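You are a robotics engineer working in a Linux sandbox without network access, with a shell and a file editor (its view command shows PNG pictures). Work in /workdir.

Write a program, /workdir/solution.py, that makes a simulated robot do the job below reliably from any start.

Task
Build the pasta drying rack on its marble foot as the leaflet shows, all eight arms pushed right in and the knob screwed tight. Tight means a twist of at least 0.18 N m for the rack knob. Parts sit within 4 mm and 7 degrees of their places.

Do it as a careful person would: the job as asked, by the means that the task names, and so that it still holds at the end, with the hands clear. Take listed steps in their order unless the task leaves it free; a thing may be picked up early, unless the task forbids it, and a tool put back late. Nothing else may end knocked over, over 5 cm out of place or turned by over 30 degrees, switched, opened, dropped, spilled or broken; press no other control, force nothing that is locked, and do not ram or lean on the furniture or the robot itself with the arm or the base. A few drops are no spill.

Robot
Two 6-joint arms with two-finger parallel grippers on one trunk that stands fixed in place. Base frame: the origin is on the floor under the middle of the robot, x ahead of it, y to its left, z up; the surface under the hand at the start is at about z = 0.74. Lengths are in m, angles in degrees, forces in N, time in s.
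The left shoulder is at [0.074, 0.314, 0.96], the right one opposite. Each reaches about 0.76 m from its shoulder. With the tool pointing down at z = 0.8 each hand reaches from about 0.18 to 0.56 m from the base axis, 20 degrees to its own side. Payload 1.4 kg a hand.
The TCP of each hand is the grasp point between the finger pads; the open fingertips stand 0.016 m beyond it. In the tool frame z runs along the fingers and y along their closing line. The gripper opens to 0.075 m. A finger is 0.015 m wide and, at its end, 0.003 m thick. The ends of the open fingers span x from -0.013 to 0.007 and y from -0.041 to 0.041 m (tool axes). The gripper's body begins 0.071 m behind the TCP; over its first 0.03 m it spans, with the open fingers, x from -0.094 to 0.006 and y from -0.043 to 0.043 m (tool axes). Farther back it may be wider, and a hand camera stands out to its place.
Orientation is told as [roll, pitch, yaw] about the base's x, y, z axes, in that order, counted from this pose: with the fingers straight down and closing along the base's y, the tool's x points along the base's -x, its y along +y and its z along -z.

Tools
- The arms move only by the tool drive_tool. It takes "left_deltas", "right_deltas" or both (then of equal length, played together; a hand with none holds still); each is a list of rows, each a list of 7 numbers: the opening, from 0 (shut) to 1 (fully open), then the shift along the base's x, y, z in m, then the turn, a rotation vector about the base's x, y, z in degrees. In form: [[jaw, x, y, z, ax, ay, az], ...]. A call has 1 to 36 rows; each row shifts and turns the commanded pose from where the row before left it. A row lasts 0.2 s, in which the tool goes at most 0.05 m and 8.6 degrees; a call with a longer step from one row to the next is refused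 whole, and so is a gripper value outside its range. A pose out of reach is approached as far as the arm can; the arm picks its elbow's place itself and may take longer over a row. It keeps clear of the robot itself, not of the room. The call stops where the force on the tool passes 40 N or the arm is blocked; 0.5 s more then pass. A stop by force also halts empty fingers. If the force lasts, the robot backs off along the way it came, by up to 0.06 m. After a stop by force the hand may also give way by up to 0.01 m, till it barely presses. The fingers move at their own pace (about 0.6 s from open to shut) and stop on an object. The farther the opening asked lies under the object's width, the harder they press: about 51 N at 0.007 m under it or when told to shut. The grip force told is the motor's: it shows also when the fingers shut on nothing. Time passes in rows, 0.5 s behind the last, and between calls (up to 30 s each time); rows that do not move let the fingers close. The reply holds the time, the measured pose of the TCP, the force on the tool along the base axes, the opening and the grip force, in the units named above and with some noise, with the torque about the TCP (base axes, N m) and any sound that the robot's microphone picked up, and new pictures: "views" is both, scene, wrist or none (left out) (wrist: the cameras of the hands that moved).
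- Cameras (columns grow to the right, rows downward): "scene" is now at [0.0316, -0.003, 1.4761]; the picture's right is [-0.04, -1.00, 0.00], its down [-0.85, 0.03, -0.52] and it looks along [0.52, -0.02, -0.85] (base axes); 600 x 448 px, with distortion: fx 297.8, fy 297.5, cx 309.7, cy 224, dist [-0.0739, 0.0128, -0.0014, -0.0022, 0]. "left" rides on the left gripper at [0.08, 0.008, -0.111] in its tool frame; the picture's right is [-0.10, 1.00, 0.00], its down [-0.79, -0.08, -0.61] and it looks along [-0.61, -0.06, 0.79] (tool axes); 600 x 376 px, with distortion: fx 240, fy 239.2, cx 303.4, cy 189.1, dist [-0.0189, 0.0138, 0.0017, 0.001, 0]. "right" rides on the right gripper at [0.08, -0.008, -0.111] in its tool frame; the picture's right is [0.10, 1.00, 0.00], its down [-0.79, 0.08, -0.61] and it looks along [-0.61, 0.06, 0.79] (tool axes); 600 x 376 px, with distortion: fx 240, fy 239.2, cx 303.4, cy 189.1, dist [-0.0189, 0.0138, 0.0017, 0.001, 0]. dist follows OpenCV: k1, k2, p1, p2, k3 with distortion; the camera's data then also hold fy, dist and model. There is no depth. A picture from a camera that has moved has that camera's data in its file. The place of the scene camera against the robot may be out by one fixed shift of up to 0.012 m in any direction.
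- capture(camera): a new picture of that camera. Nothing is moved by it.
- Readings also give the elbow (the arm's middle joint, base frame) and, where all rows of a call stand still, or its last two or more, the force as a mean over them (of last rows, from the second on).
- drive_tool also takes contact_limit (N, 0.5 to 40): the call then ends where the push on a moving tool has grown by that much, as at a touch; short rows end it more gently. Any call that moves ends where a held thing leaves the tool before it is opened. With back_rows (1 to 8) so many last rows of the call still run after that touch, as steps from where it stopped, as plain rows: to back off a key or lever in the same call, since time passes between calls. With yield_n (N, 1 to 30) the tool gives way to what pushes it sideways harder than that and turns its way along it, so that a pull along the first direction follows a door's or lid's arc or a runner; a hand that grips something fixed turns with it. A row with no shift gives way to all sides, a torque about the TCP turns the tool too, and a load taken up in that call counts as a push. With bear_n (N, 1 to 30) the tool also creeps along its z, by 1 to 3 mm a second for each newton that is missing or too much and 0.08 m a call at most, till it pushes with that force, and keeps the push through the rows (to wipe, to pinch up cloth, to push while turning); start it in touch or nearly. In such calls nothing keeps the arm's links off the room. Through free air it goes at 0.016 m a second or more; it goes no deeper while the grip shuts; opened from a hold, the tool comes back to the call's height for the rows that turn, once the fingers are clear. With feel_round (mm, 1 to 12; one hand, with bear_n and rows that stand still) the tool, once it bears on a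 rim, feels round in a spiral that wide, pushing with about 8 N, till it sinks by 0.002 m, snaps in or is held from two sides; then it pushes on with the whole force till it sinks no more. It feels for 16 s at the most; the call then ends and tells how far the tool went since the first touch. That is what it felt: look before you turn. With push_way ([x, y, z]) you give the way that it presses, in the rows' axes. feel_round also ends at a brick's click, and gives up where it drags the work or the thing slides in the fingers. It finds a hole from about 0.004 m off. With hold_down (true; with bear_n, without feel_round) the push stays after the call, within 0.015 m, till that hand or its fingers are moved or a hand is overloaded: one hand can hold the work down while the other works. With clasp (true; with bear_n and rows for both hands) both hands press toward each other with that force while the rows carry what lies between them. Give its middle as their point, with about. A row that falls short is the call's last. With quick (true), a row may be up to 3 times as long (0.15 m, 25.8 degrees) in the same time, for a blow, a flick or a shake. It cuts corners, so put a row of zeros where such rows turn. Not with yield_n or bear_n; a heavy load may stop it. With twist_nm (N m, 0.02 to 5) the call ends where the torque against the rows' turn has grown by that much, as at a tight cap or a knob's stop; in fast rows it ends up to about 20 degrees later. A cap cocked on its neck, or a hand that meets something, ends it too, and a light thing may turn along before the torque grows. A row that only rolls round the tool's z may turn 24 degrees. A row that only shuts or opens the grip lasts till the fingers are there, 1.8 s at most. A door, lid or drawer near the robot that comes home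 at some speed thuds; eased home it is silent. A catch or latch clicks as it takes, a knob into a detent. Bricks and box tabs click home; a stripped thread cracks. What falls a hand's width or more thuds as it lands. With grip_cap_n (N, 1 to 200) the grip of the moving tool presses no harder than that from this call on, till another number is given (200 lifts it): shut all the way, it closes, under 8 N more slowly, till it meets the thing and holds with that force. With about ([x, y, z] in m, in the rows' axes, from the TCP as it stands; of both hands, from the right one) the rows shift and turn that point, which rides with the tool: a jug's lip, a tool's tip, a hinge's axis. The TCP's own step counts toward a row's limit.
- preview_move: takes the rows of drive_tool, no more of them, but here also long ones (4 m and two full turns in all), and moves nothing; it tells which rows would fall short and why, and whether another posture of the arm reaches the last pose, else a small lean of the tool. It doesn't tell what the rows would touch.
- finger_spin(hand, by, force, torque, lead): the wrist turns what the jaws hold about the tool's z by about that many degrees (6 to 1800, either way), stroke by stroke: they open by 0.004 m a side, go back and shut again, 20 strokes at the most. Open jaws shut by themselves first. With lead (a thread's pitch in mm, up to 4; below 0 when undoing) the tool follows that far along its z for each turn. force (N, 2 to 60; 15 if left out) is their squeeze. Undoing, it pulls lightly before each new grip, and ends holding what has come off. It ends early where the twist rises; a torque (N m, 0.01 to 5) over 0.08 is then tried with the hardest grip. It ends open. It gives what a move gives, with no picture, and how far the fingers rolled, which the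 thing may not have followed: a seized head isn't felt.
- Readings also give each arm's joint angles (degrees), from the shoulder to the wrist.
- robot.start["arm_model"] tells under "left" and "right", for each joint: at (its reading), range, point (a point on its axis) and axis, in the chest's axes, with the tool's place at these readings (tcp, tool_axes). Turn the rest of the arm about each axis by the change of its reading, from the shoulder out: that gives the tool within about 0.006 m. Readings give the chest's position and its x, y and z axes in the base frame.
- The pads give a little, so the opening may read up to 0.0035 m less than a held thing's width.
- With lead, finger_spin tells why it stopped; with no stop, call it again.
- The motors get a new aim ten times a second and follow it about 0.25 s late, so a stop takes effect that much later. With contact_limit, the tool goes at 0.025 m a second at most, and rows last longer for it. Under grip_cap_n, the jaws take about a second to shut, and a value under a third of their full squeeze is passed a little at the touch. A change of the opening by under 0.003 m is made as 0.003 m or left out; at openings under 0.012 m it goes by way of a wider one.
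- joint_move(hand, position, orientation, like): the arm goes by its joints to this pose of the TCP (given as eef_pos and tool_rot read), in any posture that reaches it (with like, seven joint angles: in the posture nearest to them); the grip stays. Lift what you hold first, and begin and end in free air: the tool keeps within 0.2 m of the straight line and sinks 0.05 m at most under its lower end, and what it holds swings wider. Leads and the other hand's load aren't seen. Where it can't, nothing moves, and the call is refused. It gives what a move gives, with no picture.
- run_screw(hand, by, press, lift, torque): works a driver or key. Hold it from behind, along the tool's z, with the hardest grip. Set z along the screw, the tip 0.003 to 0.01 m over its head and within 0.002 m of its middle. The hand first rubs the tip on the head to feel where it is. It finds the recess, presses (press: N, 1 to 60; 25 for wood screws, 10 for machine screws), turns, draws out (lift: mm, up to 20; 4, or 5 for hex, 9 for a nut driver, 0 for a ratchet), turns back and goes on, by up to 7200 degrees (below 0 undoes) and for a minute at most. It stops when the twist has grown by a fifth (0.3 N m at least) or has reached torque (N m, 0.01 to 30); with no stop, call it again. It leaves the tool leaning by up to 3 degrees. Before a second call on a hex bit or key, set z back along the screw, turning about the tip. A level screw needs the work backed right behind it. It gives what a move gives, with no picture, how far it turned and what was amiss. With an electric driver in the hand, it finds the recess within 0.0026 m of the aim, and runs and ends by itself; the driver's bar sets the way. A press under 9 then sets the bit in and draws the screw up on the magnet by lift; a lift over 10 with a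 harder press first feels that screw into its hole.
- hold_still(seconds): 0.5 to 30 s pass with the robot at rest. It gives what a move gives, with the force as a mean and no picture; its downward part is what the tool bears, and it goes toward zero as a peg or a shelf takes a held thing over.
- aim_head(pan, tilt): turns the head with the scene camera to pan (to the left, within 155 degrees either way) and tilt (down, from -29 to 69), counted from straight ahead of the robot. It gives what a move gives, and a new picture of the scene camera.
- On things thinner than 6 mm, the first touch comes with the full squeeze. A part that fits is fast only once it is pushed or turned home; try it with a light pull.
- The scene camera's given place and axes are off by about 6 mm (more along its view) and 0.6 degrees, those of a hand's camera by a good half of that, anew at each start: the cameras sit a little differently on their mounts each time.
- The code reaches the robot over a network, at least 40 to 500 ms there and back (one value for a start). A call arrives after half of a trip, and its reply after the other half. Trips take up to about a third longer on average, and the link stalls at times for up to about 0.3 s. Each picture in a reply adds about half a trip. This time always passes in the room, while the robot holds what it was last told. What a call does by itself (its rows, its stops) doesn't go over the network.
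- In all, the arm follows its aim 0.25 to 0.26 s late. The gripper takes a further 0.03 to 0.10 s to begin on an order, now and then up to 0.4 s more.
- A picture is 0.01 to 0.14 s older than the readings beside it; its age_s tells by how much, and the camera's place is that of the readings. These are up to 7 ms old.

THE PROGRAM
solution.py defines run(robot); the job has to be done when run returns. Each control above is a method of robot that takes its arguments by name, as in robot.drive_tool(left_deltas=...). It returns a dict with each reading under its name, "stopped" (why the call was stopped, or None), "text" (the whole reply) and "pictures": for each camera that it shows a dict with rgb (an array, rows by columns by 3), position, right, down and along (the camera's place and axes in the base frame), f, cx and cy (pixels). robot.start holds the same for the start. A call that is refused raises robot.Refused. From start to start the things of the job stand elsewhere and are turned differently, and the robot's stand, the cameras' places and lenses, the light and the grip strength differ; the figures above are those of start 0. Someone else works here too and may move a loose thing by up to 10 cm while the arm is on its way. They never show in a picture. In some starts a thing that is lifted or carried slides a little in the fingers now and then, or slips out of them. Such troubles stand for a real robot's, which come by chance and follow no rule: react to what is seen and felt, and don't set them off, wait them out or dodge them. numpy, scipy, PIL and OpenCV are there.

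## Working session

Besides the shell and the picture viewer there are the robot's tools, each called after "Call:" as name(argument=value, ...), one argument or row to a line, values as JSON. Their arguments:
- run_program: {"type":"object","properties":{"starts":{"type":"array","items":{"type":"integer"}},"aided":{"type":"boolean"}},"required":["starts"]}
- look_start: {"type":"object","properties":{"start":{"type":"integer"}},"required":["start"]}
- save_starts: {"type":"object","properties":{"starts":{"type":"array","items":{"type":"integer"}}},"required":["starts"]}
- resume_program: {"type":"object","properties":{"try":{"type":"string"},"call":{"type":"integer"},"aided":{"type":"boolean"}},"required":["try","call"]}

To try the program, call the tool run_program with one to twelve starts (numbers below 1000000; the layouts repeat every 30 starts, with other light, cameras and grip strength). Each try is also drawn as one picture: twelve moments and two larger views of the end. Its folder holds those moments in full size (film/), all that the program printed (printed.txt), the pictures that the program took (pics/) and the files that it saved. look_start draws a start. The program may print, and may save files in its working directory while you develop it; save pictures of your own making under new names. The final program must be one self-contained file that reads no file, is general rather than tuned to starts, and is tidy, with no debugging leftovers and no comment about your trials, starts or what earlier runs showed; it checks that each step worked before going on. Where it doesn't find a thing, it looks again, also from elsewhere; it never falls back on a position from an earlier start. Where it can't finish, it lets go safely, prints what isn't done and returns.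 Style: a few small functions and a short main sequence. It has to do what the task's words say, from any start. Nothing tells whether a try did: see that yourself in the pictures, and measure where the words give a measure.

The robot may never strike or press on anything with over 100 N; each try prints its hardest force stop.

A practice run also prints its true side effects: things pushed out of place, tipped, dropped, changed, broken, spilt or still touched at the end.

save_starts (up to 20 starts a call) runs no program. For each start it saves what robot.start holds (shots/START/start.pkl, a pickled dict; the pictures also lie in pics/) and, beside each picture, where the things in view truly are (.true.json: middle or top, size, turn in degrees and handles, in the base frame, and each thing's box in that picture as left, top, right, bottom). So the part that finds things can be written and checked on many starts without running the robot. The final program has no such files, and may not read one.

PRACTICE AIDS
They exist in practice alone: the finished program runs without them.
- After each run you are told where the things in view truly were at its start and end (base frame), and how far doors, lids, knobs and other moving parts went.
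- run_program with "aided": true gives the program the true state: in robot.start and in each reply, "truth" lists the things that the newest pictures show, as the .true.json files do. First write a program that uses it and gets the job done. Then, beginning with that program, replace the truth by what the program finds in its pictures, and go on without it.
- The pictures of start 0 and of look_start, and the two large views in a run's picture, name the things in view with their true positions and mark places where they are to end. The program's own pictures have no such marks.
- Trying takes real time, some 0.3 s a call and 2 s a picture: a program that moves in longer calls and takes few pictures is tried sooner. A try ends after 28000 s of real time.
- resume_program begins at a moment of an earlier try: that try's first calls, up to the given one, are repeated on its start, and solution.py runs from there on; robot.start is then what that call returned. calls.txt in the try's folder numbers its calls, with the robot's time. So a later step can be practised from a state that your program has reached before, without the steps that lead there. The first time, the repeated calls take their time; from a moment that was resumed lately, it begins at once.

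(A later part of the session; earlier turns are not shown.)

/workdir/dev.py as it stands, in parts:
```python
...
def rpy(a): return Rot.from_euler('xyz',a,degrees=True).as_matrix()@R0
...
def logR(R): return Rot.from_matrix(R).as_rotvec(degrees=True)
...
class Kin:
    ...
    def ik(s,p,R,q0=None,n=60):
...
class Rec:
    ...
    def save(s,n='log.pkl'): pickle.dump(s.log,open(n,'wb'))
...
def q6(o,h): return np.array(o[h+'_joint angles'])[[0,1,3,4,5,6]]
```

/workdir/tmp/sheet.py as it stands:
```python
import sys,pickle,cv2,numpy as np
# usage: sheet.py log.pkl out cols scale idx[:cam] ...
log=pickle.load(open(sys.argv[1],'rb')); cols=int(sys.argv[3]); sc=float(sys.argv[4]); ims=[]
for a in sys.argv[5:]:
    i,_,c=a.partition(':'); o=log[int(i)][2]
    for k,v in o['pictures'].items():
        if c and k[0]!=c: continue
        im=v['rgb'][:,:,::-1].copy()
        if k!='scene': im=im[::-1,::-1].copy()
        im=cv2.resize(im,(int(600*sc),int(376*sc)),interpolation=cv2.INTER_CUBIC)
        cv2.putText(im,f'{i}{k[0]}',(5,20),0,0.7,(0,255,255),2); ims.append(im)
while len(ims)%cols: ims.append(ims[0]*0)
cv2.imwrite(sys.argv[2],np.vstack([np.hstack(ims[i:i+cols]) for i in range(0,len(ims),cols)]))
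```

View /workdir/tmp/a.png

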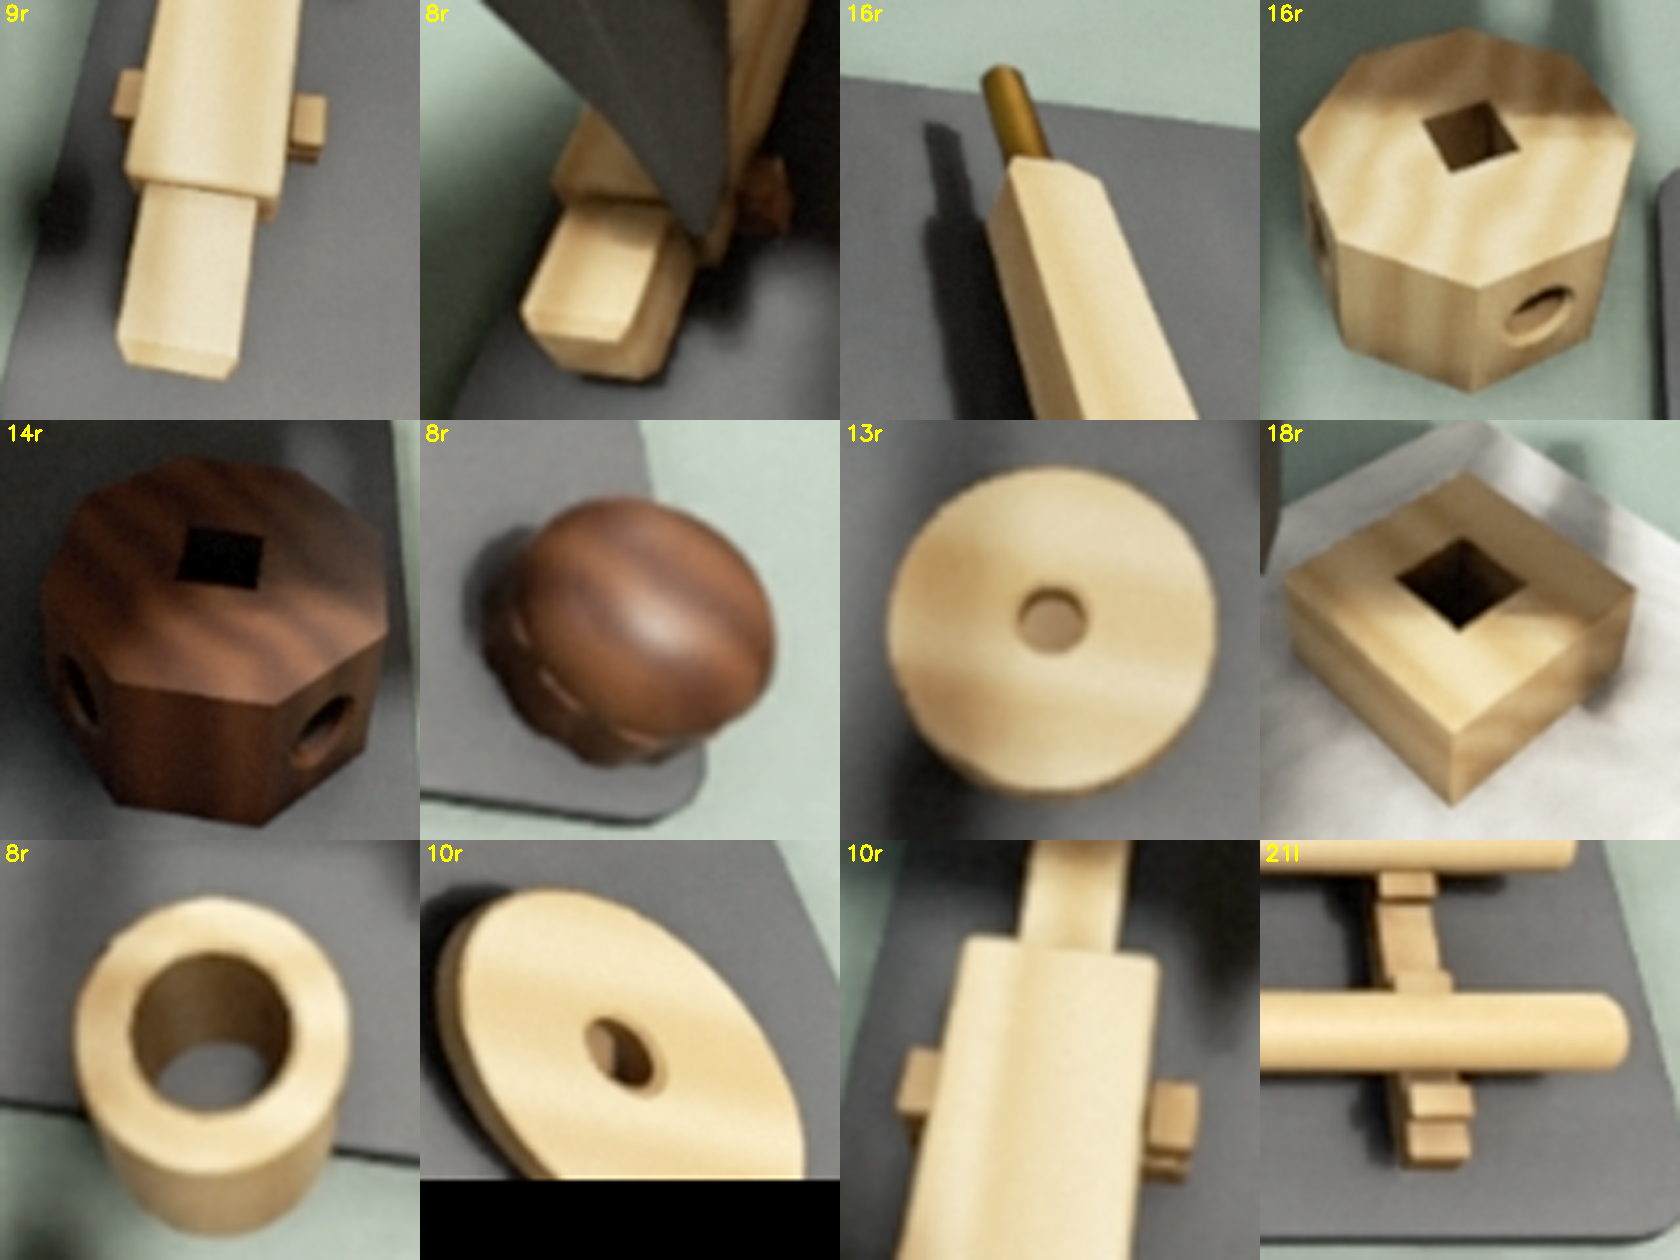

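```bash
cd /workdir; cat > tmp/col.py <<'E'
import sys; sys.path.insert(0,'/workdir')
from dev import *
def proj(p,P):
    R=np.array([p['right'],p['down'],p['along']]); 
    K=np.array([[p['f'],0,p['cx']],[0,p['fy'],p['cy']],[0,0,1]])
    return cv2.projectPoints((np.atleast_2d(P)-p['position'])@R.T,np.zeros(3),np.zeros(3),K,np.array(p['dist'],float))[0].reshape(-1,2)
# chroma pictures
ims=[]
for s in (0,3,7,12,17,22):
    d=pickle.load(open(f'shots/{s}/start.pkl','rb'))
    row=[]
    for c in ('scene','right'):
        im=d['pictures'][c]['rgb'][:376].astype(np.float32)
        L=np.log(cv2.GaussianBlur(im,(0,0),0.7)+8)
        a=L[...,0]-L[...,1]; b=L[...,0]-L[...,2]
        row.append(im[:,:,::-1]); 
        row.append(np.dstack([128-a*400,b*0+128+(b-0.3)*250,128+a*400]).clip(0,255))
    ims.append(np.hstack(row))
cv2.imwrite('tmp/a.png',cv2.resize(np.vstack(ims).astype(np.uint8),None,fx=0.7,fy=0.7,interpolation=cv2.INTER_AREA))
for s in range(0,30):
    d=pickle.load(open(f'shots/{s}/start.pkl','rb')); p=d['pictures']['scene']
    T=json.load(open(f'shots/{s}/pics/000_scene.true.json'))['things']
    out=[]
    for t in T:
        if t['name'] in('light hub','marble foot','rack knob'):
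            uv=proj(p,np.array(t['centre']))[0]; b=t['box']; out.append((t['name'][:3],np.round(uv-[(b[0]+b[2])/2,(b[1]+b[3])/2],1).tolist()))
    print(s,p['position'],round(p['f']),round(d['pictures']['right']['f']),round(d['pictures']['left']['f']),d['head pan, tilt'],d['left_eef_pos'],d['right_eef_pos'],p['rgb'].mean().round())
E
python3 tmp/col.py
```

```text
0 [ 0.0316 -0.003   1.4761] 298 240 240 [-2.3, 58.5] [0.2247, 0.5034, 1.0094] [0.2899, -0.418, 0.9853] 112.0Traceback (most recent call last):
  File "/workdir/tmp/col.py", line 26, in <module>
    uv=proj(p,np.array(t['centre']))[0]; b=t['box']; out.append((t['name'][:3],np.round(uv-[(b[0]+b[2])/2,(b[1]+b[3])/2],1).tolist()))
                                           ~^^^^^^^
KeyError: 'box'
```

View /workdir/tmp/a.png

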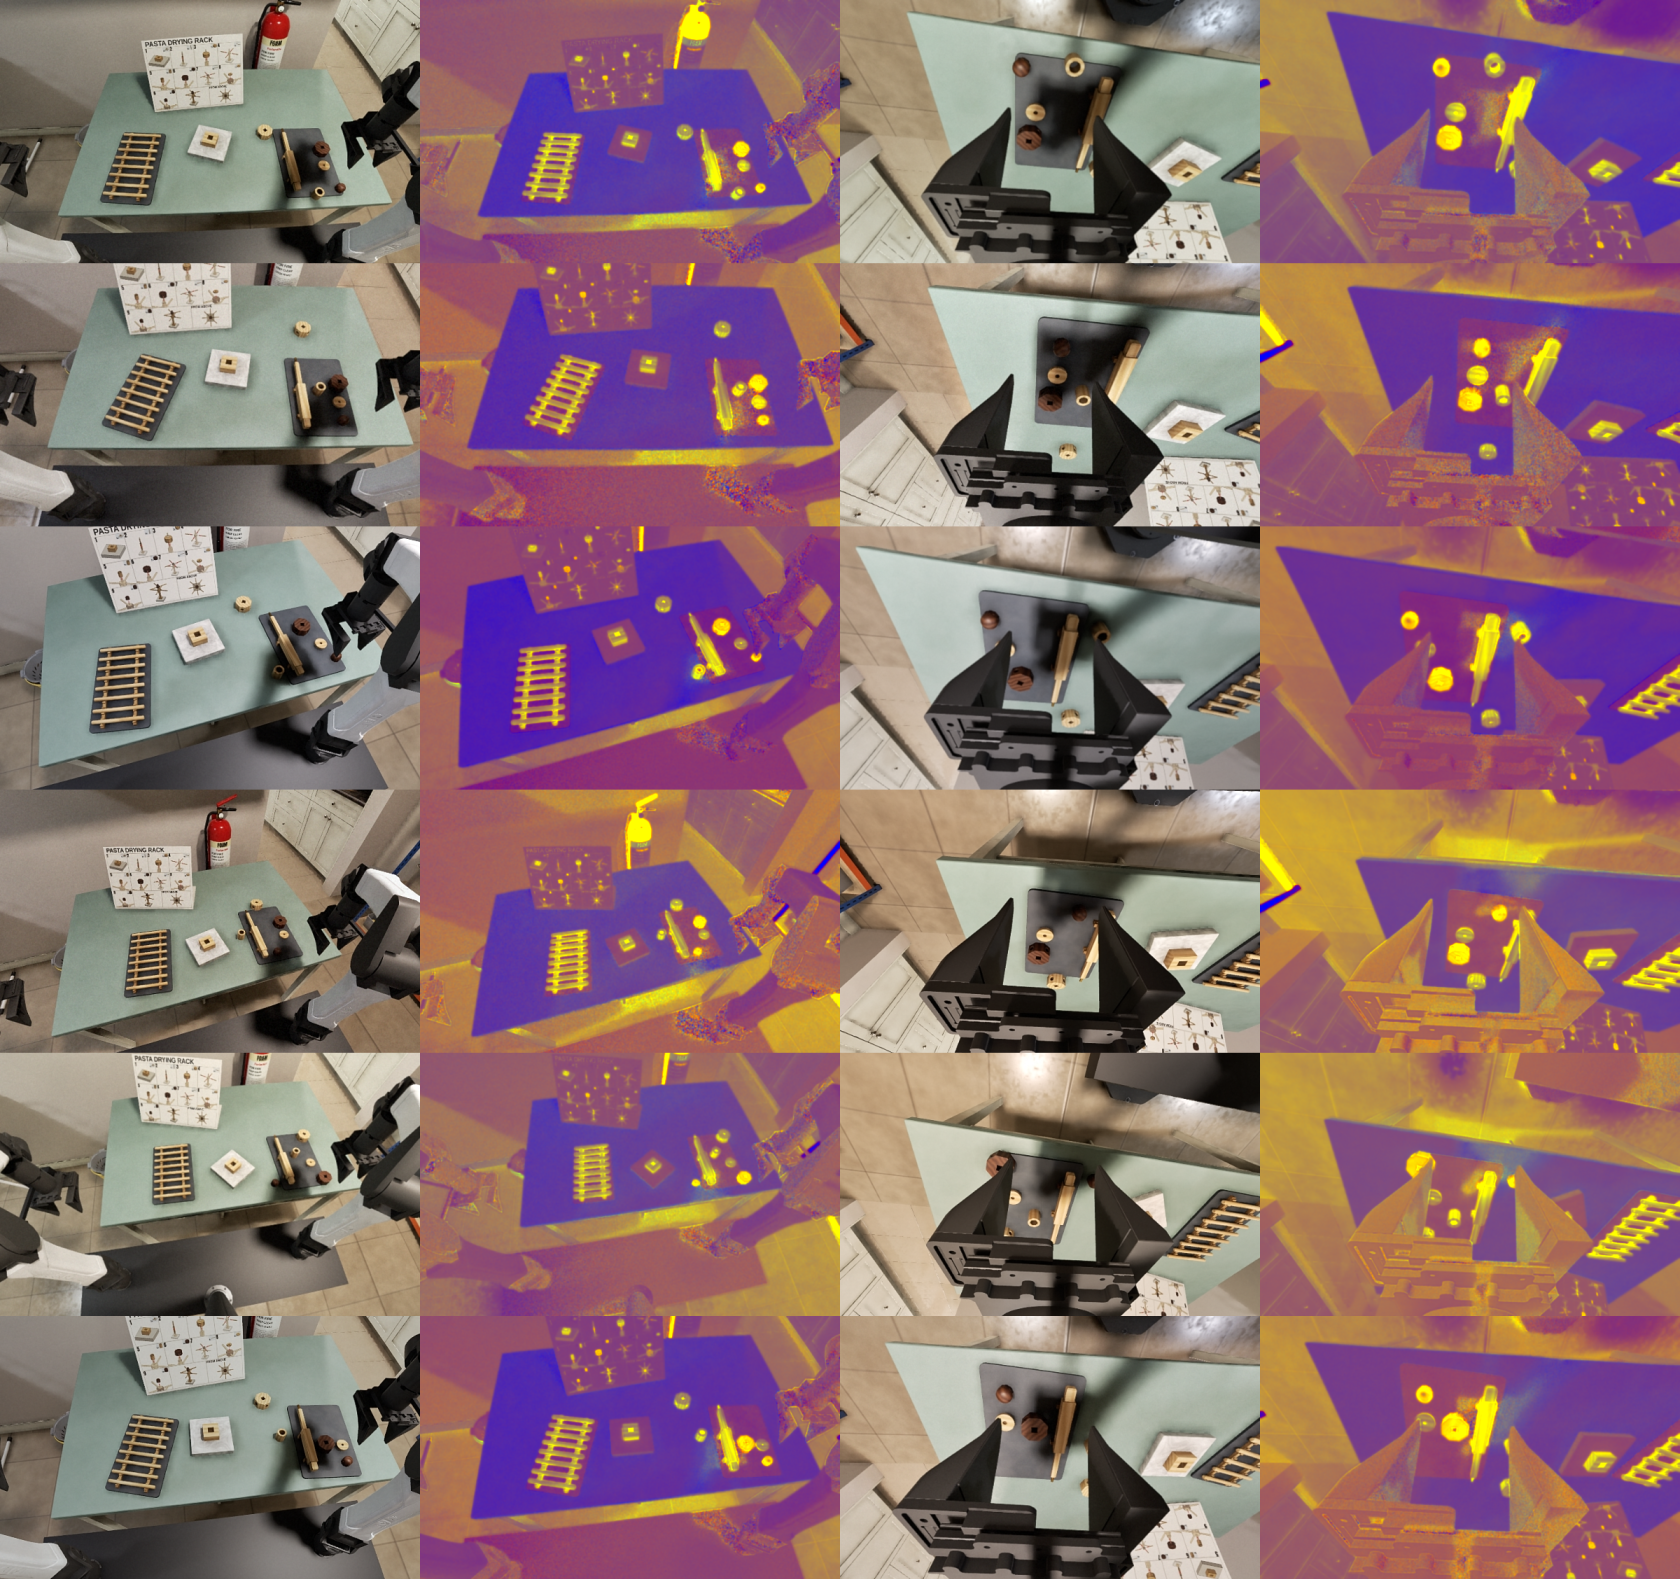

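```bash
cd /workdir; mkdir -p src; cat > src/a_geom.py <<'E'
import cv2
import numpy as np
from scipy.spatial import ConvexHull
from scipy.spatial.transform import Rotation

# ---------------------------------------------------------------- geometry

X, Y, Z = np.eye(3)
TOOL_DOWN = np.diag([-1.0, 1.0, -1.0])


def unit(v):
    v = np.asarray(v, float)
    return v / np.maximum(np.linalg.norm(v, axis=-1, keepdims=True), 1e-12)


def turn(vector):
    """Rotation matrix of a rotation vector in degrees."""
    return cv2.Rodrigues(np.radians(np.asarray(vector, float)))[0]


def turn_of(matrix):
    return Rotation.from_matrix(matrix[:3, :3]).as_rotvec(degrees=True)


def frame(position=(0, 0, 0), rotation=None):
    pose = np.eye(4)
    pose[:3, 3] = position
    if rotation is not None:
        pose[:3, :3] = rotation
    return pose


def standing(x, y, z, yaw):
    return frame((x, y, z), turn(Z * yaw))


def inv(pose):
    return frame(-pose[:3, :3].T @ pose[:3, 3], pose[:3, :3].T)


def carry(pose, points):
    return np.asarray(points) @ pose[:3, :3].T + pose[:3, 3]


def nudged(pose, step):
    """The pose shifted by step[:3] and turned about its origin by step[3:], in the outer axes."""
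    return frame(pose[:3, 3] + step[:3], turn(step[3:]) @ pose[:3, :3])


def step_between(a, b):
    return np.r_[b[:3, 3] - a[:3, 3], turn_of(b[:3, :3] @ a[:3, :3].T)]


def bearing(vector):
    return float(np.degrees(np.arctan2(vector[1], vector[0])))


def heading(angle):
    return turn(Z * angle) @ X


def wrap(angle, period=360.0):
    return (angle + period / 2) % period - period / 2


# ---------------------------------------------------------------- shapes


class Shape:
    """Points along the edges of a thing, and the convex solids it is made of.

    An edge row holds: point, direction, the normals of its two faces, roundness, material."""

    def __init__(self, edges=None, solids=()):
        self.edges = np.zeros((0, 14)) if edges is None else np.asarray(edges)
        self.solids = list(solids)

    def __add__(self, other):
        return Shape(np.vstack([self.edges, other.edges]), self.solids + other.solids)

    def at(self, pose):
        edges = self.edges.copy()
        edges[:, :12] = (edges[:, :12].reshape(-1, 3) @ pose[:3, :3].T).reshape(-1, 12)
        edges[:, :3] += pose[:3, 3]
        return Shape(edges, [planes @ inv(pose) for planes in self.solids])

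    def only(self, keep):
        return Shape(self.edges[keep(self.edges[:, :3])], self.solids)

    def blind(self):
        """The same thing as a mere obstacle to sight."""
        return Shape(None, self.solids)


PLAIN, WOOD, STONE, BORE, BOARD = range(5)


def ring(sides, width):
    """Corners of a regular polygon, given its width across flats."""
    angle = (np.arange(sides) + 0.5) * 2 * np.pi / sides
    return np.c_[np.cos(angle), np.sin(angle), np.zeros(sides)] * width / 2 / np.cos(np.pi / sides)


def edge_rows(a, b, face, other, rounded, material, step):
    count = max(1, round(np.linalg.norm(b - a) / step))
    points = a + np.outer((np.arange(count) + 0.5) / count, b - a)
    return np.c_[points, np.tile(np.r_[unit(b - a), face, other, rounded, material], (count, 1))]


def hull_planes(points):
    return np.unique(ConvexHull(points).equations.round(6), axis=0)


def loft(sides, levels, material=WOOD, step=0.002):
    """A convex body along z, from (height, width) levels; with many sides it counts as round."""
    rings = [ring(sides, width) + Z * z for z, width in levels]
    faces = [np.tile(-Z, (sides, 1))]
    faces += [unit(np.cross(np.roll(a, -1, 0) - a, b - a)) for a, b in zip(rings, rings[1:])]
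    faces += [np.tile(Z, (sides, 1))]
    rows = []
    for k, corners in enumerate(rings):
        for i in range(sides):
            below, above = faces[k][i], faces[k + 1][i]
            rows.append(edge_rows(corners[i - 1 - sides + 1], corners[(i + 1) % sides], below, above,
                                  below @ above > 0.75, material, step))
            if k:
                rows.append(edge_rows(rings[k - 1][i], corners[i], faces[k][i - 1], below, sides > 8, material, step))
    return Shape(np.vstack(rows), [hull_planes(np.vstack(rings))])


def opening(sides, width, pose, step=0.002):
    """The rim of a hole in the face whose outward normal is the pose's z."""
    corners = ring(sides, width)
    rows = [edge_rows(a, b, Z, Z, False, BORE, step) for a, b in zip(corners, np.roll(corners, -1, 0))]
    return Shape(np.vstack(rows)).at(pose)


def block(points):
    return Shape(None, [hull_planes(np.asarray(points, float))])
E
sed -i 's/corners\[i - 1 - sides + 1\]/corners[i]/' src/a_geom.py
cat > src/b_vision.py <<'E'
# ---------------------------------------------------------------- pictures


class Picture:
    """A camera's picture, with maps of its edges and of what is wood and what is table."""

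    def __init__(self, data):
        self.pose = frame(data["position"], Rotation.from_matrix(
            np.array([data["right"], data["down"], data["along"]]).T).as_matrix())
        self.focal = np.array([data["f"], data.get("fy", data["f"])], float)
        self.centre = np.array([data["cx"], data["cy"]], float)
        self.dist = np.array(data.get("dist", np.zeros(5)), float)
        self.rgb = np.asarray(data["rgb"])
        self.size = np.array(self.rgb.shape[1::-1])
        self.maps = {}

    def pixels(self, points):
        """Where points given in the camera's frame appear."""
        flat = points[..., :2] / np.maximum(points[..., 2:], 1e-3)
        x, y = np.moveaxis(np.clip(flat, -2, 2), -1, 0)
        k1, k2, p1, p2, k3 = self.dist
        r2 = x * x + y * y
        radial = 1 + r2 * (k1 + r2 * (k2 + r2 * k3))
        bent = np.stack([x * radial + 2 * p1 * x * y + p2 * (r2 + 2 * x * x),
                         y * radial + 2 * p2 * x * y + p1 * (r2 + 2 * y * y)], -1)
        return bent * self.focal + self.centre - 0.5

    def rays(self, pixels):
        """Directions, in the camera's frame, in which pixels look."""
        pixels = np.atleast_2d(np.asarray(pixels, float))
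        rays = np.c_[(pixels - self.centre) / self.focal, np.ones(len(pixels))]
        for _ in range(12):
            rays[:, :2] += (pixels - self.pixels(rays)) / self.focal
        return rays

    def inside(self, pixels, margin=3):
        return np.all((pixels > margin) & (pixels < self.size - 1 - margin), -1)
E
cat > tmp/fitdev.py <<'E'
import sys; sys.path.insert(0,'/workdir')
import pickle, json
exec(open('/workdir/src/a_geom.py').read()); exec(open('/workdir/src/b_vision.py').read())
np.set_printoptions(precision=2,suppress=True,linewidth=200)
def sample(img,uv):
    s=uv.shape[:-1]; u=uv.reshape(s[0],-1,2).astype(np.float32)
    return cv2.remap(img,u,None,cv2.INTER_CUBIC,borderMode=cv2.BORDER_REPLICATE).reshape(s+img.shape[2:])
def hidden(P,solids,margin=-0.0004):
    h=np.zeros(len(P),bool)
    for pl in solids:
        a=P@pl[:,:3].T+pl[:,3]-margin; b=pl[:,3]-margin
        with np.errstate(all='ignore'): t=a/(a-b)
        lo=np.where((a>0)&(b<=0),t,0).max(1); hi=np.where((a<=0)&(b>0),t,1).min(1)
        h|=(lo<hi)&~((a>0)&(b>0)).any(1)
    return h
def visible(pic,shape,T,solids):
    E=shape.at(T).edges; P=E[:,:3]
    fa=(E[:,6:9]*P).sum(1)<0; fb=(E[:,9:12]*P).sum(1)<0
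    ok=np.where(E[:,12]>0,fa^fb,fa|fb)&(P[:,2]>0.02)
    uv=pic.pixels(P); ok&=pic.inside(uv)
    i=np.flatnonzero(ok); i=i[~hidden(P[i],solids)]
    t=pic.pixels(P[i]+1e-4*E[i,3:6])-uv[i]; n=unit(t)[:,::-1]*[1,-1]
    o=pic.pixels(P[i]+1e-4*(E[i,6:9]+E[i,9:12]))-uv[i]
    n*=np.where((o*n).sum(1)<0,-1,1)[:,None]
    return i,uv[i],n,(fa^fb)[i]
def draw(pic,items,sc=2,col=(0,0,255),im=None):
    if im is None: im=cv2.resize(pic.rgb[:,:,::-1],None,fx=sc,fy=sc,interpolation=cv2.INTER_CUBIC)
    solids=[s for sh,T in items for s in sh.at(T).solids]
    for sh,T in items:
        if not len(sh.edges): continue
        i,uv,n,s=visible(pic,sh,T,solids)
        for p in uv: cv2.circle(im,tuple(np.round(((p+0.5)*sc-0.5)*16).astype(int)),12,col,-1,cv2.LINE_AA,4)
    return im
SIDE=frame((0,0,0),turn(Y*90))
def make(D):
    g=type('G',(),D); S={}
    S['marble foot']=(loft(4,[(0,g.mw),(g.mh,g.mw)],STONE,0.005)+loft(4,[(g.mh,g.bw),(0.052,g.bw)],step=0.003)+opening(4,g.sw,frame(Z*0.052))).at(frame(-Z*0.026))
    S['rack post']=(loft(4,[(0,g.tw-0.003),(0.003,g.tw),(g.z1,g.tw)],step=.003)+loft(4,[(g.z1,g.pw),(g.z2,g.pw)],step=.004)+loft(4,[(g.z2,g.spw),(g.z3-0.004,g.spw),(g.z3,g.spw-0.004)],step=.003)+loft(16,[(g.z3,g.stw),(0.283,g.stw)])).at(frame(-Z*0.1415))
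    for n,a in(('light hub',0),('dark hub',45)):
        s=loft(8,[(-0.015,g.hw),(0.015,g.hw)],step=.003)+opening(4,g.hb,frame(Z*0.015))
        for k in range(4): s=s+opening(16,g.rh,frame((0,0,0),turn(Z*(a+90*k)))@frame(X*g.hw/2)@SIDE,.003)
        S[n]=s
    S['wooden spacer']=loft(32,[(-0.02,g.sd),(0.02,g.sd)])+opening(24,g.sb,frame(Z*0.02))
    S['wooden washer']=loft(32,[(-0.004,g.wd),(0.004,g.wd)])+opening(12,g.wb,frame(Z*0.004))
    S['rack arm']=loft(24,[(-0.08,0.009),(-0.078,g.dd),(0.078,g.dd),(0.08,0.009)],step=.005).at(SIDE)
    S['rack knob']=loft(24,[(-0.015,0.03),(-0.008,0.034),(0.006,0.034),(0.012,0.024),(0.015,0.008)])
    return S
D0=dict(mw=.15,mh=.022,bw=.056,sw=.021,tw=.02,z1=.03,z2=.17,z3=.265,pw=.028,spw=.014,stw=.006,hw=.06,hb=.015,rh=.014,sd=.034,sb=.021,wd=.044,wb=.008,dd=.012)
def tpose(t):
    T=standing(*t['centre'],t['yaw'])
    if t['name']=='rack post': T=T@frame((0,0,0),turn(X*-90))
    return T
if __name__=='__main__':
    log=pickle.load(open('runs/004_start0/log.pkl','rb')); S=make(D0)
    tr=json.load(open('shots/0/pics/000_scene.true.json'))['things']
    ims=[]
    for i,c in((0,'scene'),(9,'right'),(16,'right'),(18,'right'),(21,'left'),(24,'left')):
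        pic=Picture(log[i][2]['pictures'][c])
        ims.append(draw(pic,[(S[t['name']],inv(pic.pose)@tpose(t)) for t in tr if t['name'] in S],1.4)[:526])
    cv2.imwrite('tmp/a.png',np.vstack([np.hstack(ims[i:i+2]) for i in(0,2,4)]))
E
python3 tmp/fitdev.py
```

```text
(no output)
```

View /workdir/tmp/a.png

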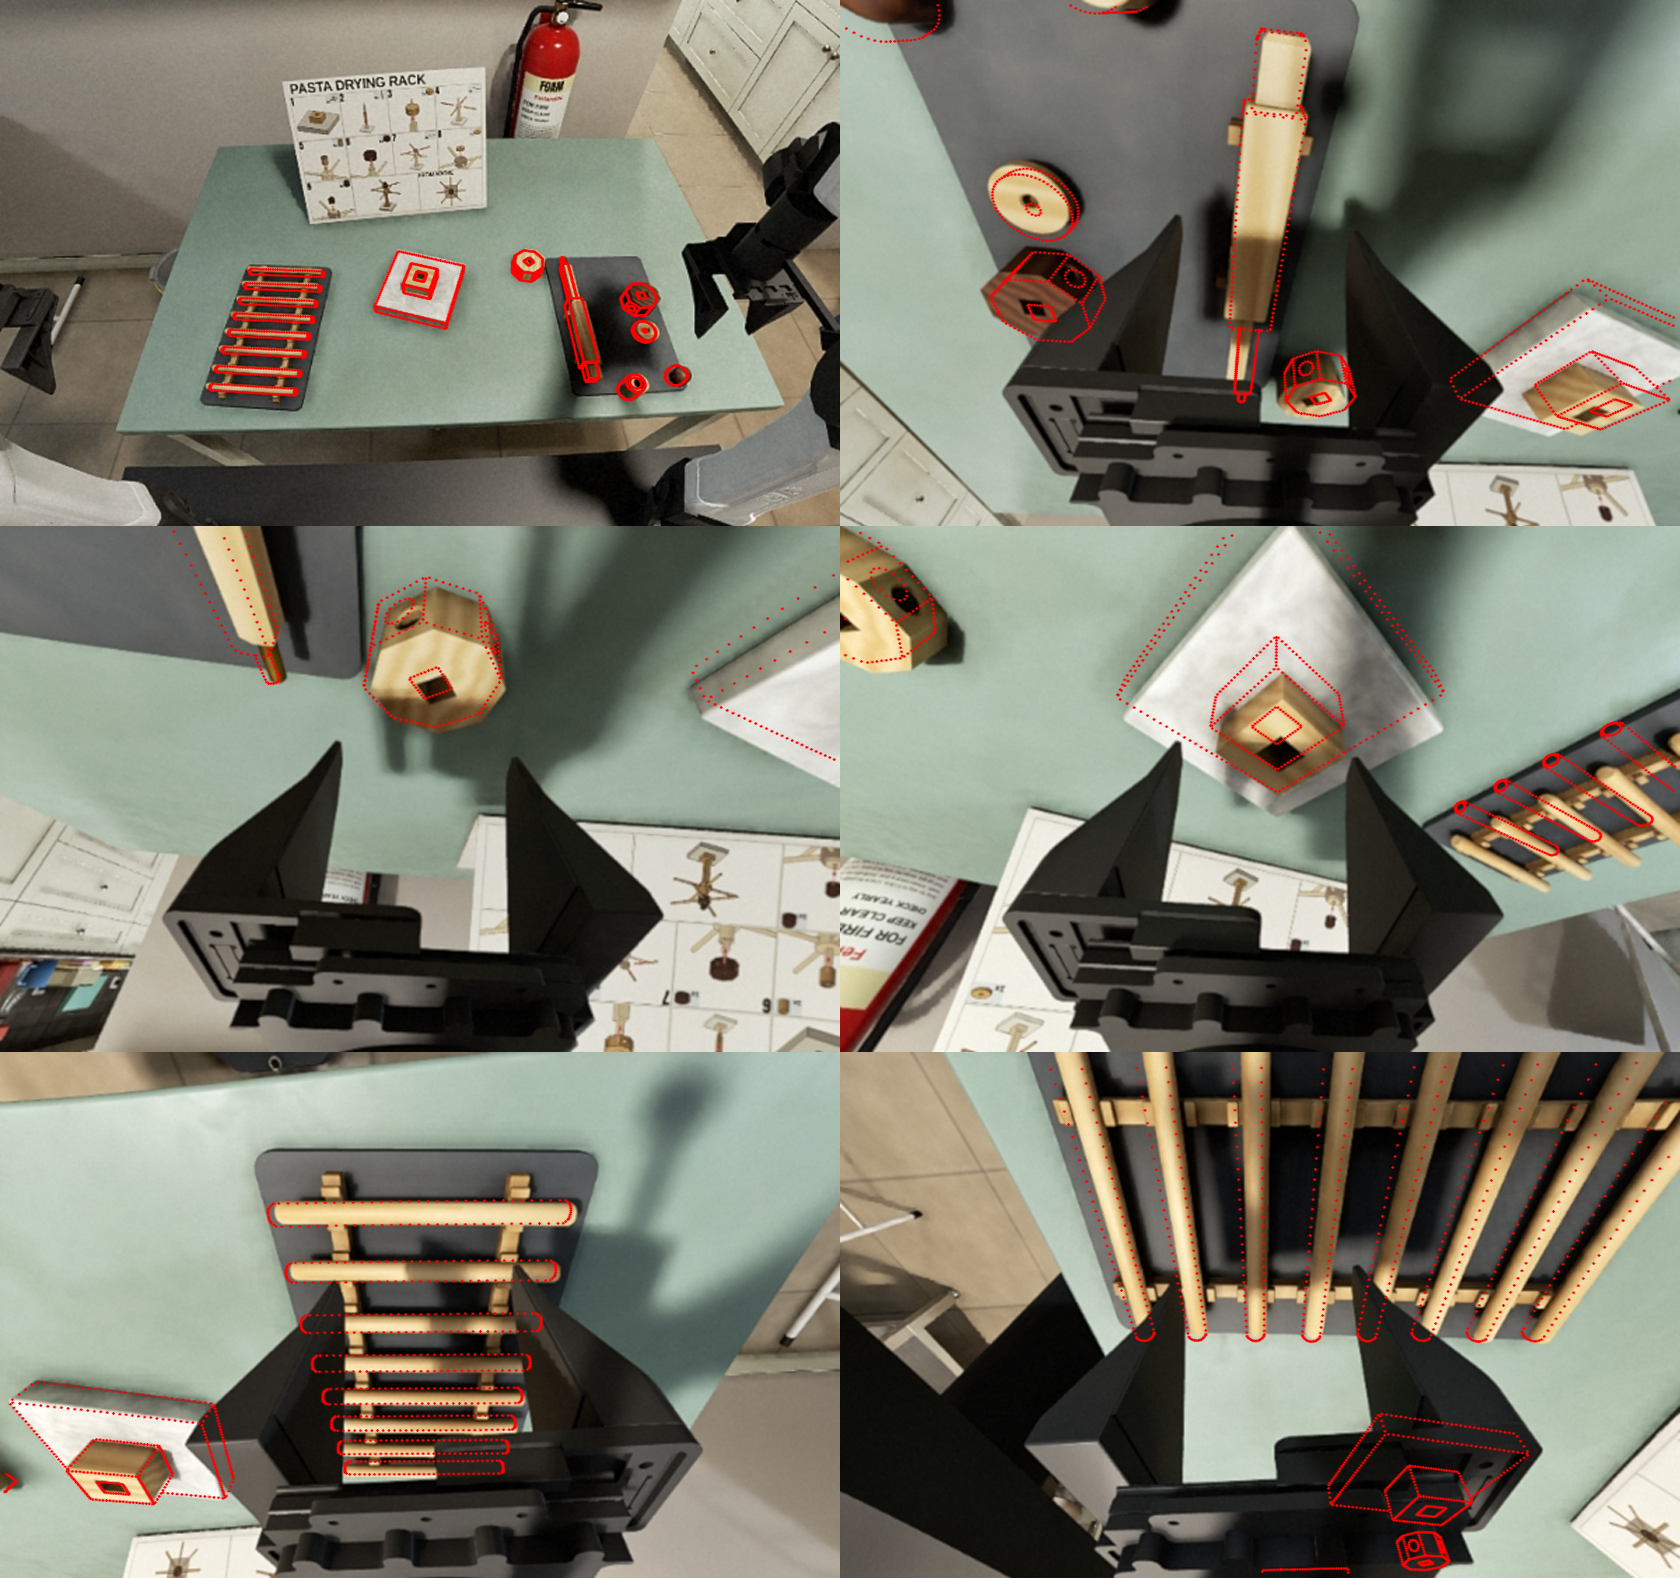

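```bash
cd /workdir; cat >> dev.py <<'E'
np.set_printoptions(precision=4,suppress=True,linewidth=200)
def rows(dp,dr,jaw,v=0.04,w=7):
    n=int(max(1,np.ceil(np.linalg.norm(dp)/v),np.ceil(np.linalg.norm(dr)/w)))
    return [[jaw,*(dp/n).tolist(),*(dr/n).tolist()]]*n
def go(r,h,p,a,jaw=1.0,views='wrist',**k):
    p0,Rc=pose(r.last,h); R=rpy(a) if len(np.shape(a))==1 else a
    o=r.drive_tool(**{h+'_deltas':rows(np.array(p)-p0,logR(R@Rc.T),jaw)},views=views,**k)
    p1,R1=pose(o,h)
    print(len(r.log)-1,h,'err',((p1-p)*1000).round(1),logR(R1@R.T).round(1),o['stopped'],o[h+'_contact_force'],o['time'])
    return o
E
cat > solution.py <<'E'
import sys; sys.path.insert(0,'/workdir')
from dev import *
def run(robot):
    r=Rec(robot)
    try:
        for h,s in(('right',-1),('left',1)):
            go(r,h,[0.35,0.35*s,0.98],[0,-20,0],views='none')
        for h,s in(('right',-1),('left',1)):
            go(r,h,[0.36,0.1*s,0.80],[0,0,0])
            for j in(0.66,0.33,0.0):
                r.drive_tool(**{h+'_deltas':[[j,0,0,0,0,0,0]]}); r.capture(camera=h)
            go(r,h,[0.35,0.35*s,0.98],[0,-20,0],views='none')
        # hands seen by each other
        go(r,'right',[0.45,-0.1,0.95],[0,-90,0],views='none')
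        go(r,'left',[0.35,0.12,0.98],[0,-50,-80])
        go(r,'right',[0.45,-0.1,0.95],[0,0,0],views='none');r.capture(camera='left')
        go(r,'right',[0.40,-0.1,0.92],[0,0,90],views='none');r.capture(camera='left')
        go(r,'right',[0.40,-0.1,0.92],[0,0,-90],views='none');r.capture(camera='left')
        go(r,'right',[0.35,-0.35,0.98],[0,-20,0],views='none')
        go(r,'left',[0.35,0.35,0.98],[0,-20,0],views='none')
        rng=np.random.default_rng(1)
        for h,s in(('right',-1),('left',1)):
            K=Kin(robot.start,h); n=0
            while n<22:
                R=rpy([rng.uniform(-30,30),-rng.uniform(0,65),-s*rng.uniform(-20,90)])
                look=R@np.array([-0.45,0,0.89]); d=rng.uniform(0.17,0.35)
                cam=np.array([0.53,0.0,0.78])-look*d
                p=cam-R@np.array([0.08,0,-0.111])
                if min(p[2],cam[2]-0.02)<0.84: continue
                q,e=K.ik(p,R,q6(r.last,h))
                if e>1e-4 or (np.abs(q-K.rng.T).min()<5): continue
                p0,Rc=pose(r.last,h)
                if np.linalg.norm(logR(R@Rc.T))>100: continue
                go(r,h,p,R); n+=1
            go(r,h,[0.35,0.35*s,0.98],[0,-20,0],views='none')
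    finally:
        r.save()
E
```

```text
(no output)
```

Call:
run_program(
  starts=[0],
  aided=true,
)

```text
start 0: the program ran to its end; ended at 136 s after 74 calls; force stops 0; side effects: none; picture: runs/005_start0/film.png
truly, at the start (base frame, m): marble foot middle [0.539, 0.004, 0.766], turned -108.0 degrees; rack post middle [0.45, -0.305, 0.772], turned -90.0 degrees; light hub middle [0.587, -0.231, 0.755], turned 34.0 degrees; rack arm middle [0.317, 0.315, 0.764], turned -95.0 degrees; rack arm middle [0.353, 0.312, 0.764], turned -95.0 degrees; rack arm middle [0.393, 0.308, 0.764], turned -95.0 degrees; rack arm middle [0.431, 0.304, 0.764], turned -95.0 degrees; dark hub middle [0.485, -0.45, 0.763], turned -90.0 degrees; rack arm middle [0.469, 0.301, 0.764], turned -95.0 degrees; rack arm middle [0.506, 0.298, 0.764], turned -95.0 degrees; rack arm middle [0.544, 0.294, 0.764], turned -95.0 degrees; rack arm middle [0.582, 0.291, 0.764], turned -95.0 degrees; wooden spacer middle [0.292, -0.376, 0.768], turned -49.0 degrees; wooden washer middle [0.41, -0.44, 0.76], turned 90.0 degrees; rack knob middle [0.313, -0.475, 0.763], turned -90.0 degrees; hub board middle [0.45, -0.38, 0.753], turned -90.0 degrees
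truly, at the end (base frame, m): marble foot middle [0.589, 0.021, 0.766], turned -108.0 degrees; rack post middle [0.45, -0.305, 0.772], turned -90.0 degrees; light hub middle [0.587, -0.231, 0.755], turned 34.0 degrees; rack arm middle [0.317, 0.315, 0.764], turned -95.0 degrees; rack arm middle [0.353, 0.312, 0.764], turned -95.0 degrees; rack arm middle [0.393, 0.308, 0.764], turned -95.0 degrees; rack arm middle [0.431, 0.304, 0.764], turned -95.0 degrees; dark hub middle [0.485, -0.45, 0.763], turned -90.0 degrees; rack arm middle [0.469, 0.301, 0.764], turned -95.0 degrees; rack arm middle [0.506, 0.298, 0.764], turned -95.0 degrees; rack arm middle [0.544, 0.294, 0.764], turned -95.0 degrees; rack arm middle [0.582, 0.291, 0.764], turned -95.0 degrees; wooden spacer middle [0.292, -0.376, 0.768], turned -49.0 degrees; wooden washer middle [0.41, -0.44, 0.76], turned 90.0 degrees; rack knob middle [0.313, -0.475, 0.763], turned -90.0 degrees; hub board middle [0.45, -0.38, 0.753], turned -90.0 degrees
rr [-0.4 -0.6  2. ] [ 0.1 -0.2 -0.1] None [4.4, 2.4, 0.7] 68.6
42 right err [-0.7  1.  -1.6] [-0.1  0.3  0.4] None [5.0, 3.4, -0.2] 69.8
43 right err [ 0.3 -1.   0.9] [ 0.5  0.1 -0.4] None [3.6, 3.4, -1.4] 72.8
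44 right err [ 0.5 -0.5 -0.7] [ 0.  -0.3 -0.1] None [-2.5, 0.3, -1.1] 74.9
45 right err [-1.9  0.8 -0.8] [0.3 0.2 0.3] None [-4.4, -1.8, -1.8] 76.3
46 right err [1.8 0.2 0.4] [-0.2  0.5  0.3] None [-3.3, -3.1, -2.1] 79.1
47 right err [-1.4  0.1  1.3] [ 0.6  0.  -0.2] None [3.6, 3.5, 0.7] 81.8
48 right err [ 1.6 -0.6 -1.6] [-0.5 -0.1  0.4] None [5.5, 2.0, 1.6] 84.6
49 right err [0.9 1.5 3.4] [ 0.4  0.1 -0.2] None [-0.5, -1.2, 0.9] 85.8
50 right err [-1.9  0.4 -3.5] [-0.1  0.4 -0.1] None [-3.5, -3.0, 0.7] 87.9
51 right err [ 0.9 -1.4  1.4] [-0.5 -0.6  0.1] None [-0.4, 1.1, 1.0] 90.5
52 left err [ 1.1  0.6 -0.1] [ 0.2 -0.2  0.3] None [6.3, -1.6, 1.4] 93.7
53 left err [-0.4 -0.3 -1.5] [-0.3  0.2 -0.3] None [-4.9, 5.2, -2.5] 96.6
54 left err [0.4 0.1 1.2] [ 0.2 -0.5  0.3] None [-2.4, 0.6, 0.9] 98.2
55 left err [-1.3 -0.3 -1. ] [0.2 0.6 0.3] None [8.4, -6.1, 0.7] 100.8
56 left err [0.4 2.5 0.2] [ 0.5 -0.1 -0.2] None [5.4, -3.5, -1.8] 102.8
57 left err [ 0.2 -1.5  0.4] [-0.  -0.1 -0. ] None [-7.8, 6.6, -1.8] 104.7
58 left err [-0.3  0.1 -0.4] [-0.2  0.1  0.4] None [7.5, -7.7, 1.1] 107.6
59 left err [-1.4 -0.2 -0.9] [ 0.4 -0.2 -0.5] None [5.0, -3.7, -0.9] 110.3
60 left err [ 0.3 -0.8  1.1] [ 0.  -0.3  0.7] None [-9.4, 3.4, -0.1] 111.9
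61 left err [ 0.3  0.7 -1.2] [-0.1  0.5 -0.6] None [5.9, -1.3, 0.0] 113.1
62 left err [0.5 0.1 1.5] [-0.1 -0.3  0.1] None [-6.4, 7.7, -0.7] 115.2
63 left err [-0.3  0.8 -0.7] [ 0.  -0.1  0.2] None [3.8, -5.4, -1.0] 116.6
64 left err [ 0.3 -0.   1.8] [ 0.5 -0.3 -0.1] None [2.1, -1.9, 0.9] 117.8
65 left err [ 0.2 -1.5 -1.4] [-0.5  0.4 -0.2] None [4.2, -3.8, -1.5] 119.1
66 left err [-0.9  0.3  0.6] [ 0.1 -0.2 -0.1] None [-3.1, 6.7, -2.2] 120.3
67 left err [-0.2  1.1 -0.2] [0.  0.3 0.6] None [-1.2, 0.4, 0.8] 122.0
68 left err [ 0.4 -0.1  0.2] [ 0.2 -0.1 -0.1] None [-10.2, -0.8, -1.0] 124.2
69 left err [ 0.3 -1.   0.8] [-0.4  0.2 -0.4] None [-2.0, 0.9, -2.2] 126.2
70 left err [-1.2 -0.1 -1.8] [ 0.3  0.3 -0.4] None [6.8, -2.1, 0.0] 129.0
71 left err [-0.1  0.4  1.6] [-0.5  0.2  0.5] None [0.0, -0.5, 2.0] 131.1
72 left err [ 0.4  0.3 -1. ] [ 0.3 -0.4 -0.4] None [6.4, -2.5, -0.2] 132.1
73 left err [ 0.2 -0.7 -0.2] [-0.1  0.3 -0. ] None [4.2, -2.3, -0.6] 133.8
74 left err [-1.2  0.8  0.6] [-0.1 -0.5  0.2] None [-4.5, -1.0, -2.6] 136.3
```

```bash
cd /workdir; python3 -c "
import pickle
log=pickle.load(open('runs/005_start0/log.pkl','rb'))
for i,(n,k,o) in enumerate(log[:36]):
    print(i,n,list(o['pictures']),o.get('right_finger_gap'),o.get('left_finger_gap'),[t['centre'] for t in o.get('truth',[]) if 'foot' in t['name']])
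print([k for k in log[5][2]])
"; python3 tmp/sheet.py runs/005_start0/log.pkl tmp/a.png 2 1.4 7 9 20 22 24 26
```

```text
0 start ['scene', 'right', 'left'] 0.075 0.075 [[0.539, 0.004, 0.766]]
1 drive_tool [] 0.075 0.075 [[0.539, 0.004, 0.766]]
2 drive_tool [] 0.075 0.075 [[0.539, 0.004, 0.766]]
3 drive_tool ['right'] 0.075 0.075 [[0.539, 0.004, 0.766]]
4 drive_tool [] 0.05 0.075 [[0.539, 0.004, 0.766]]
5 capture ['right'] None None [[0.539, 0.004, 0.766]]
6 drive_tool [] 0.025 0.075 [[0.539, 0.004, 0.766]]
7 capture ['right'] None None [[0.539, 0.004, 0.766]]
8 drive_tool [] 0.0 0.075 [[0.539, 0.004, 0.766]]
9 capture ['right'] None None [[0.539, 0.004, 0.766]]
10 drive_tool [] 0.075 0.075 [[0.539, 0.004, 0.766]]
11 drive_tool ['left'] 0.075 0.075 [[0.539, 0.004, 0.766]]
12 drive_tool [] 0.075 0.05 [[0.539, 0.004, 0.766]]
13 capture ['left'] None None [[0.539, 0.004, 0.766]]
14 drive_tool [] 0.075 0.025 [[0.539, 0.004, 0.766]]
15 capture ['left'] None None [[0.539, 0.004, 0.766]]
16 drive_tool [] 0.075 0.0 [[0.539, 0.004, 0.766]]
17 capture ['left'] None None [[0.539, 0.004, 0.766]]
18 drive_tool [] 0.075 0.075 [[0.539, 0.004, 0.766]]
19 drive_tool [] 0.075 0.075 [[0.539, 0.004, 0.766]]
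20 drive_tool ['left'] 0.075 0.075 [[0.539, 0.004, 0.766]]
21 drive_tool [] 0.075 0.075 [[0.539, 0.004, 0.766]]
22 capture ['left'] None None [[0.539, 0.004, 0.766]]
23 drive_tool [] 0.075 0.075 [[0.539, 0.004, 0.766]]
24 capture ['left'] None None [[0.539, 0.004, 0.766]]
25 drive_tool [] 0.075 0.075 [[0.539, 0.004, 0.766]]
26 capture ['left'] None None [[0.539, 0.004, 0.766]]
27 drive_tool [] 0.075 0.075 [[0.539, 0.004, 0.766]]
28 drive_tool [] 0.075 0.075 [[0.539, 0.004, 0.766]]
29 drive_tool ['right'] 0.075 0.075 [[0.566, 0.013, 0.766]]
30 drive_tool ['right'] 0.075 0.075 [[0.589, 0.021, 0.766]]
31 drive_tool ['right'] 0.075 0.075 [[0.589, 0.021, 0.766]]
32 drive_tool ['right'] 0.075 0.075 [[0.589, 0.021, 0.766]]
33 drive_tool ['right'] 0.075 0.075 [[0.589, 0.021, 0.766]]
34 drive_tool ['right'] 0.075 0.075 [[0.589, 0.021, 0.766]]
35 drive_tool ['right'] 0.075 0.075 [[0.589, 0.021, 0.766]]
['stopped', 'text', 'taken', 'truth', 'pictures']
```

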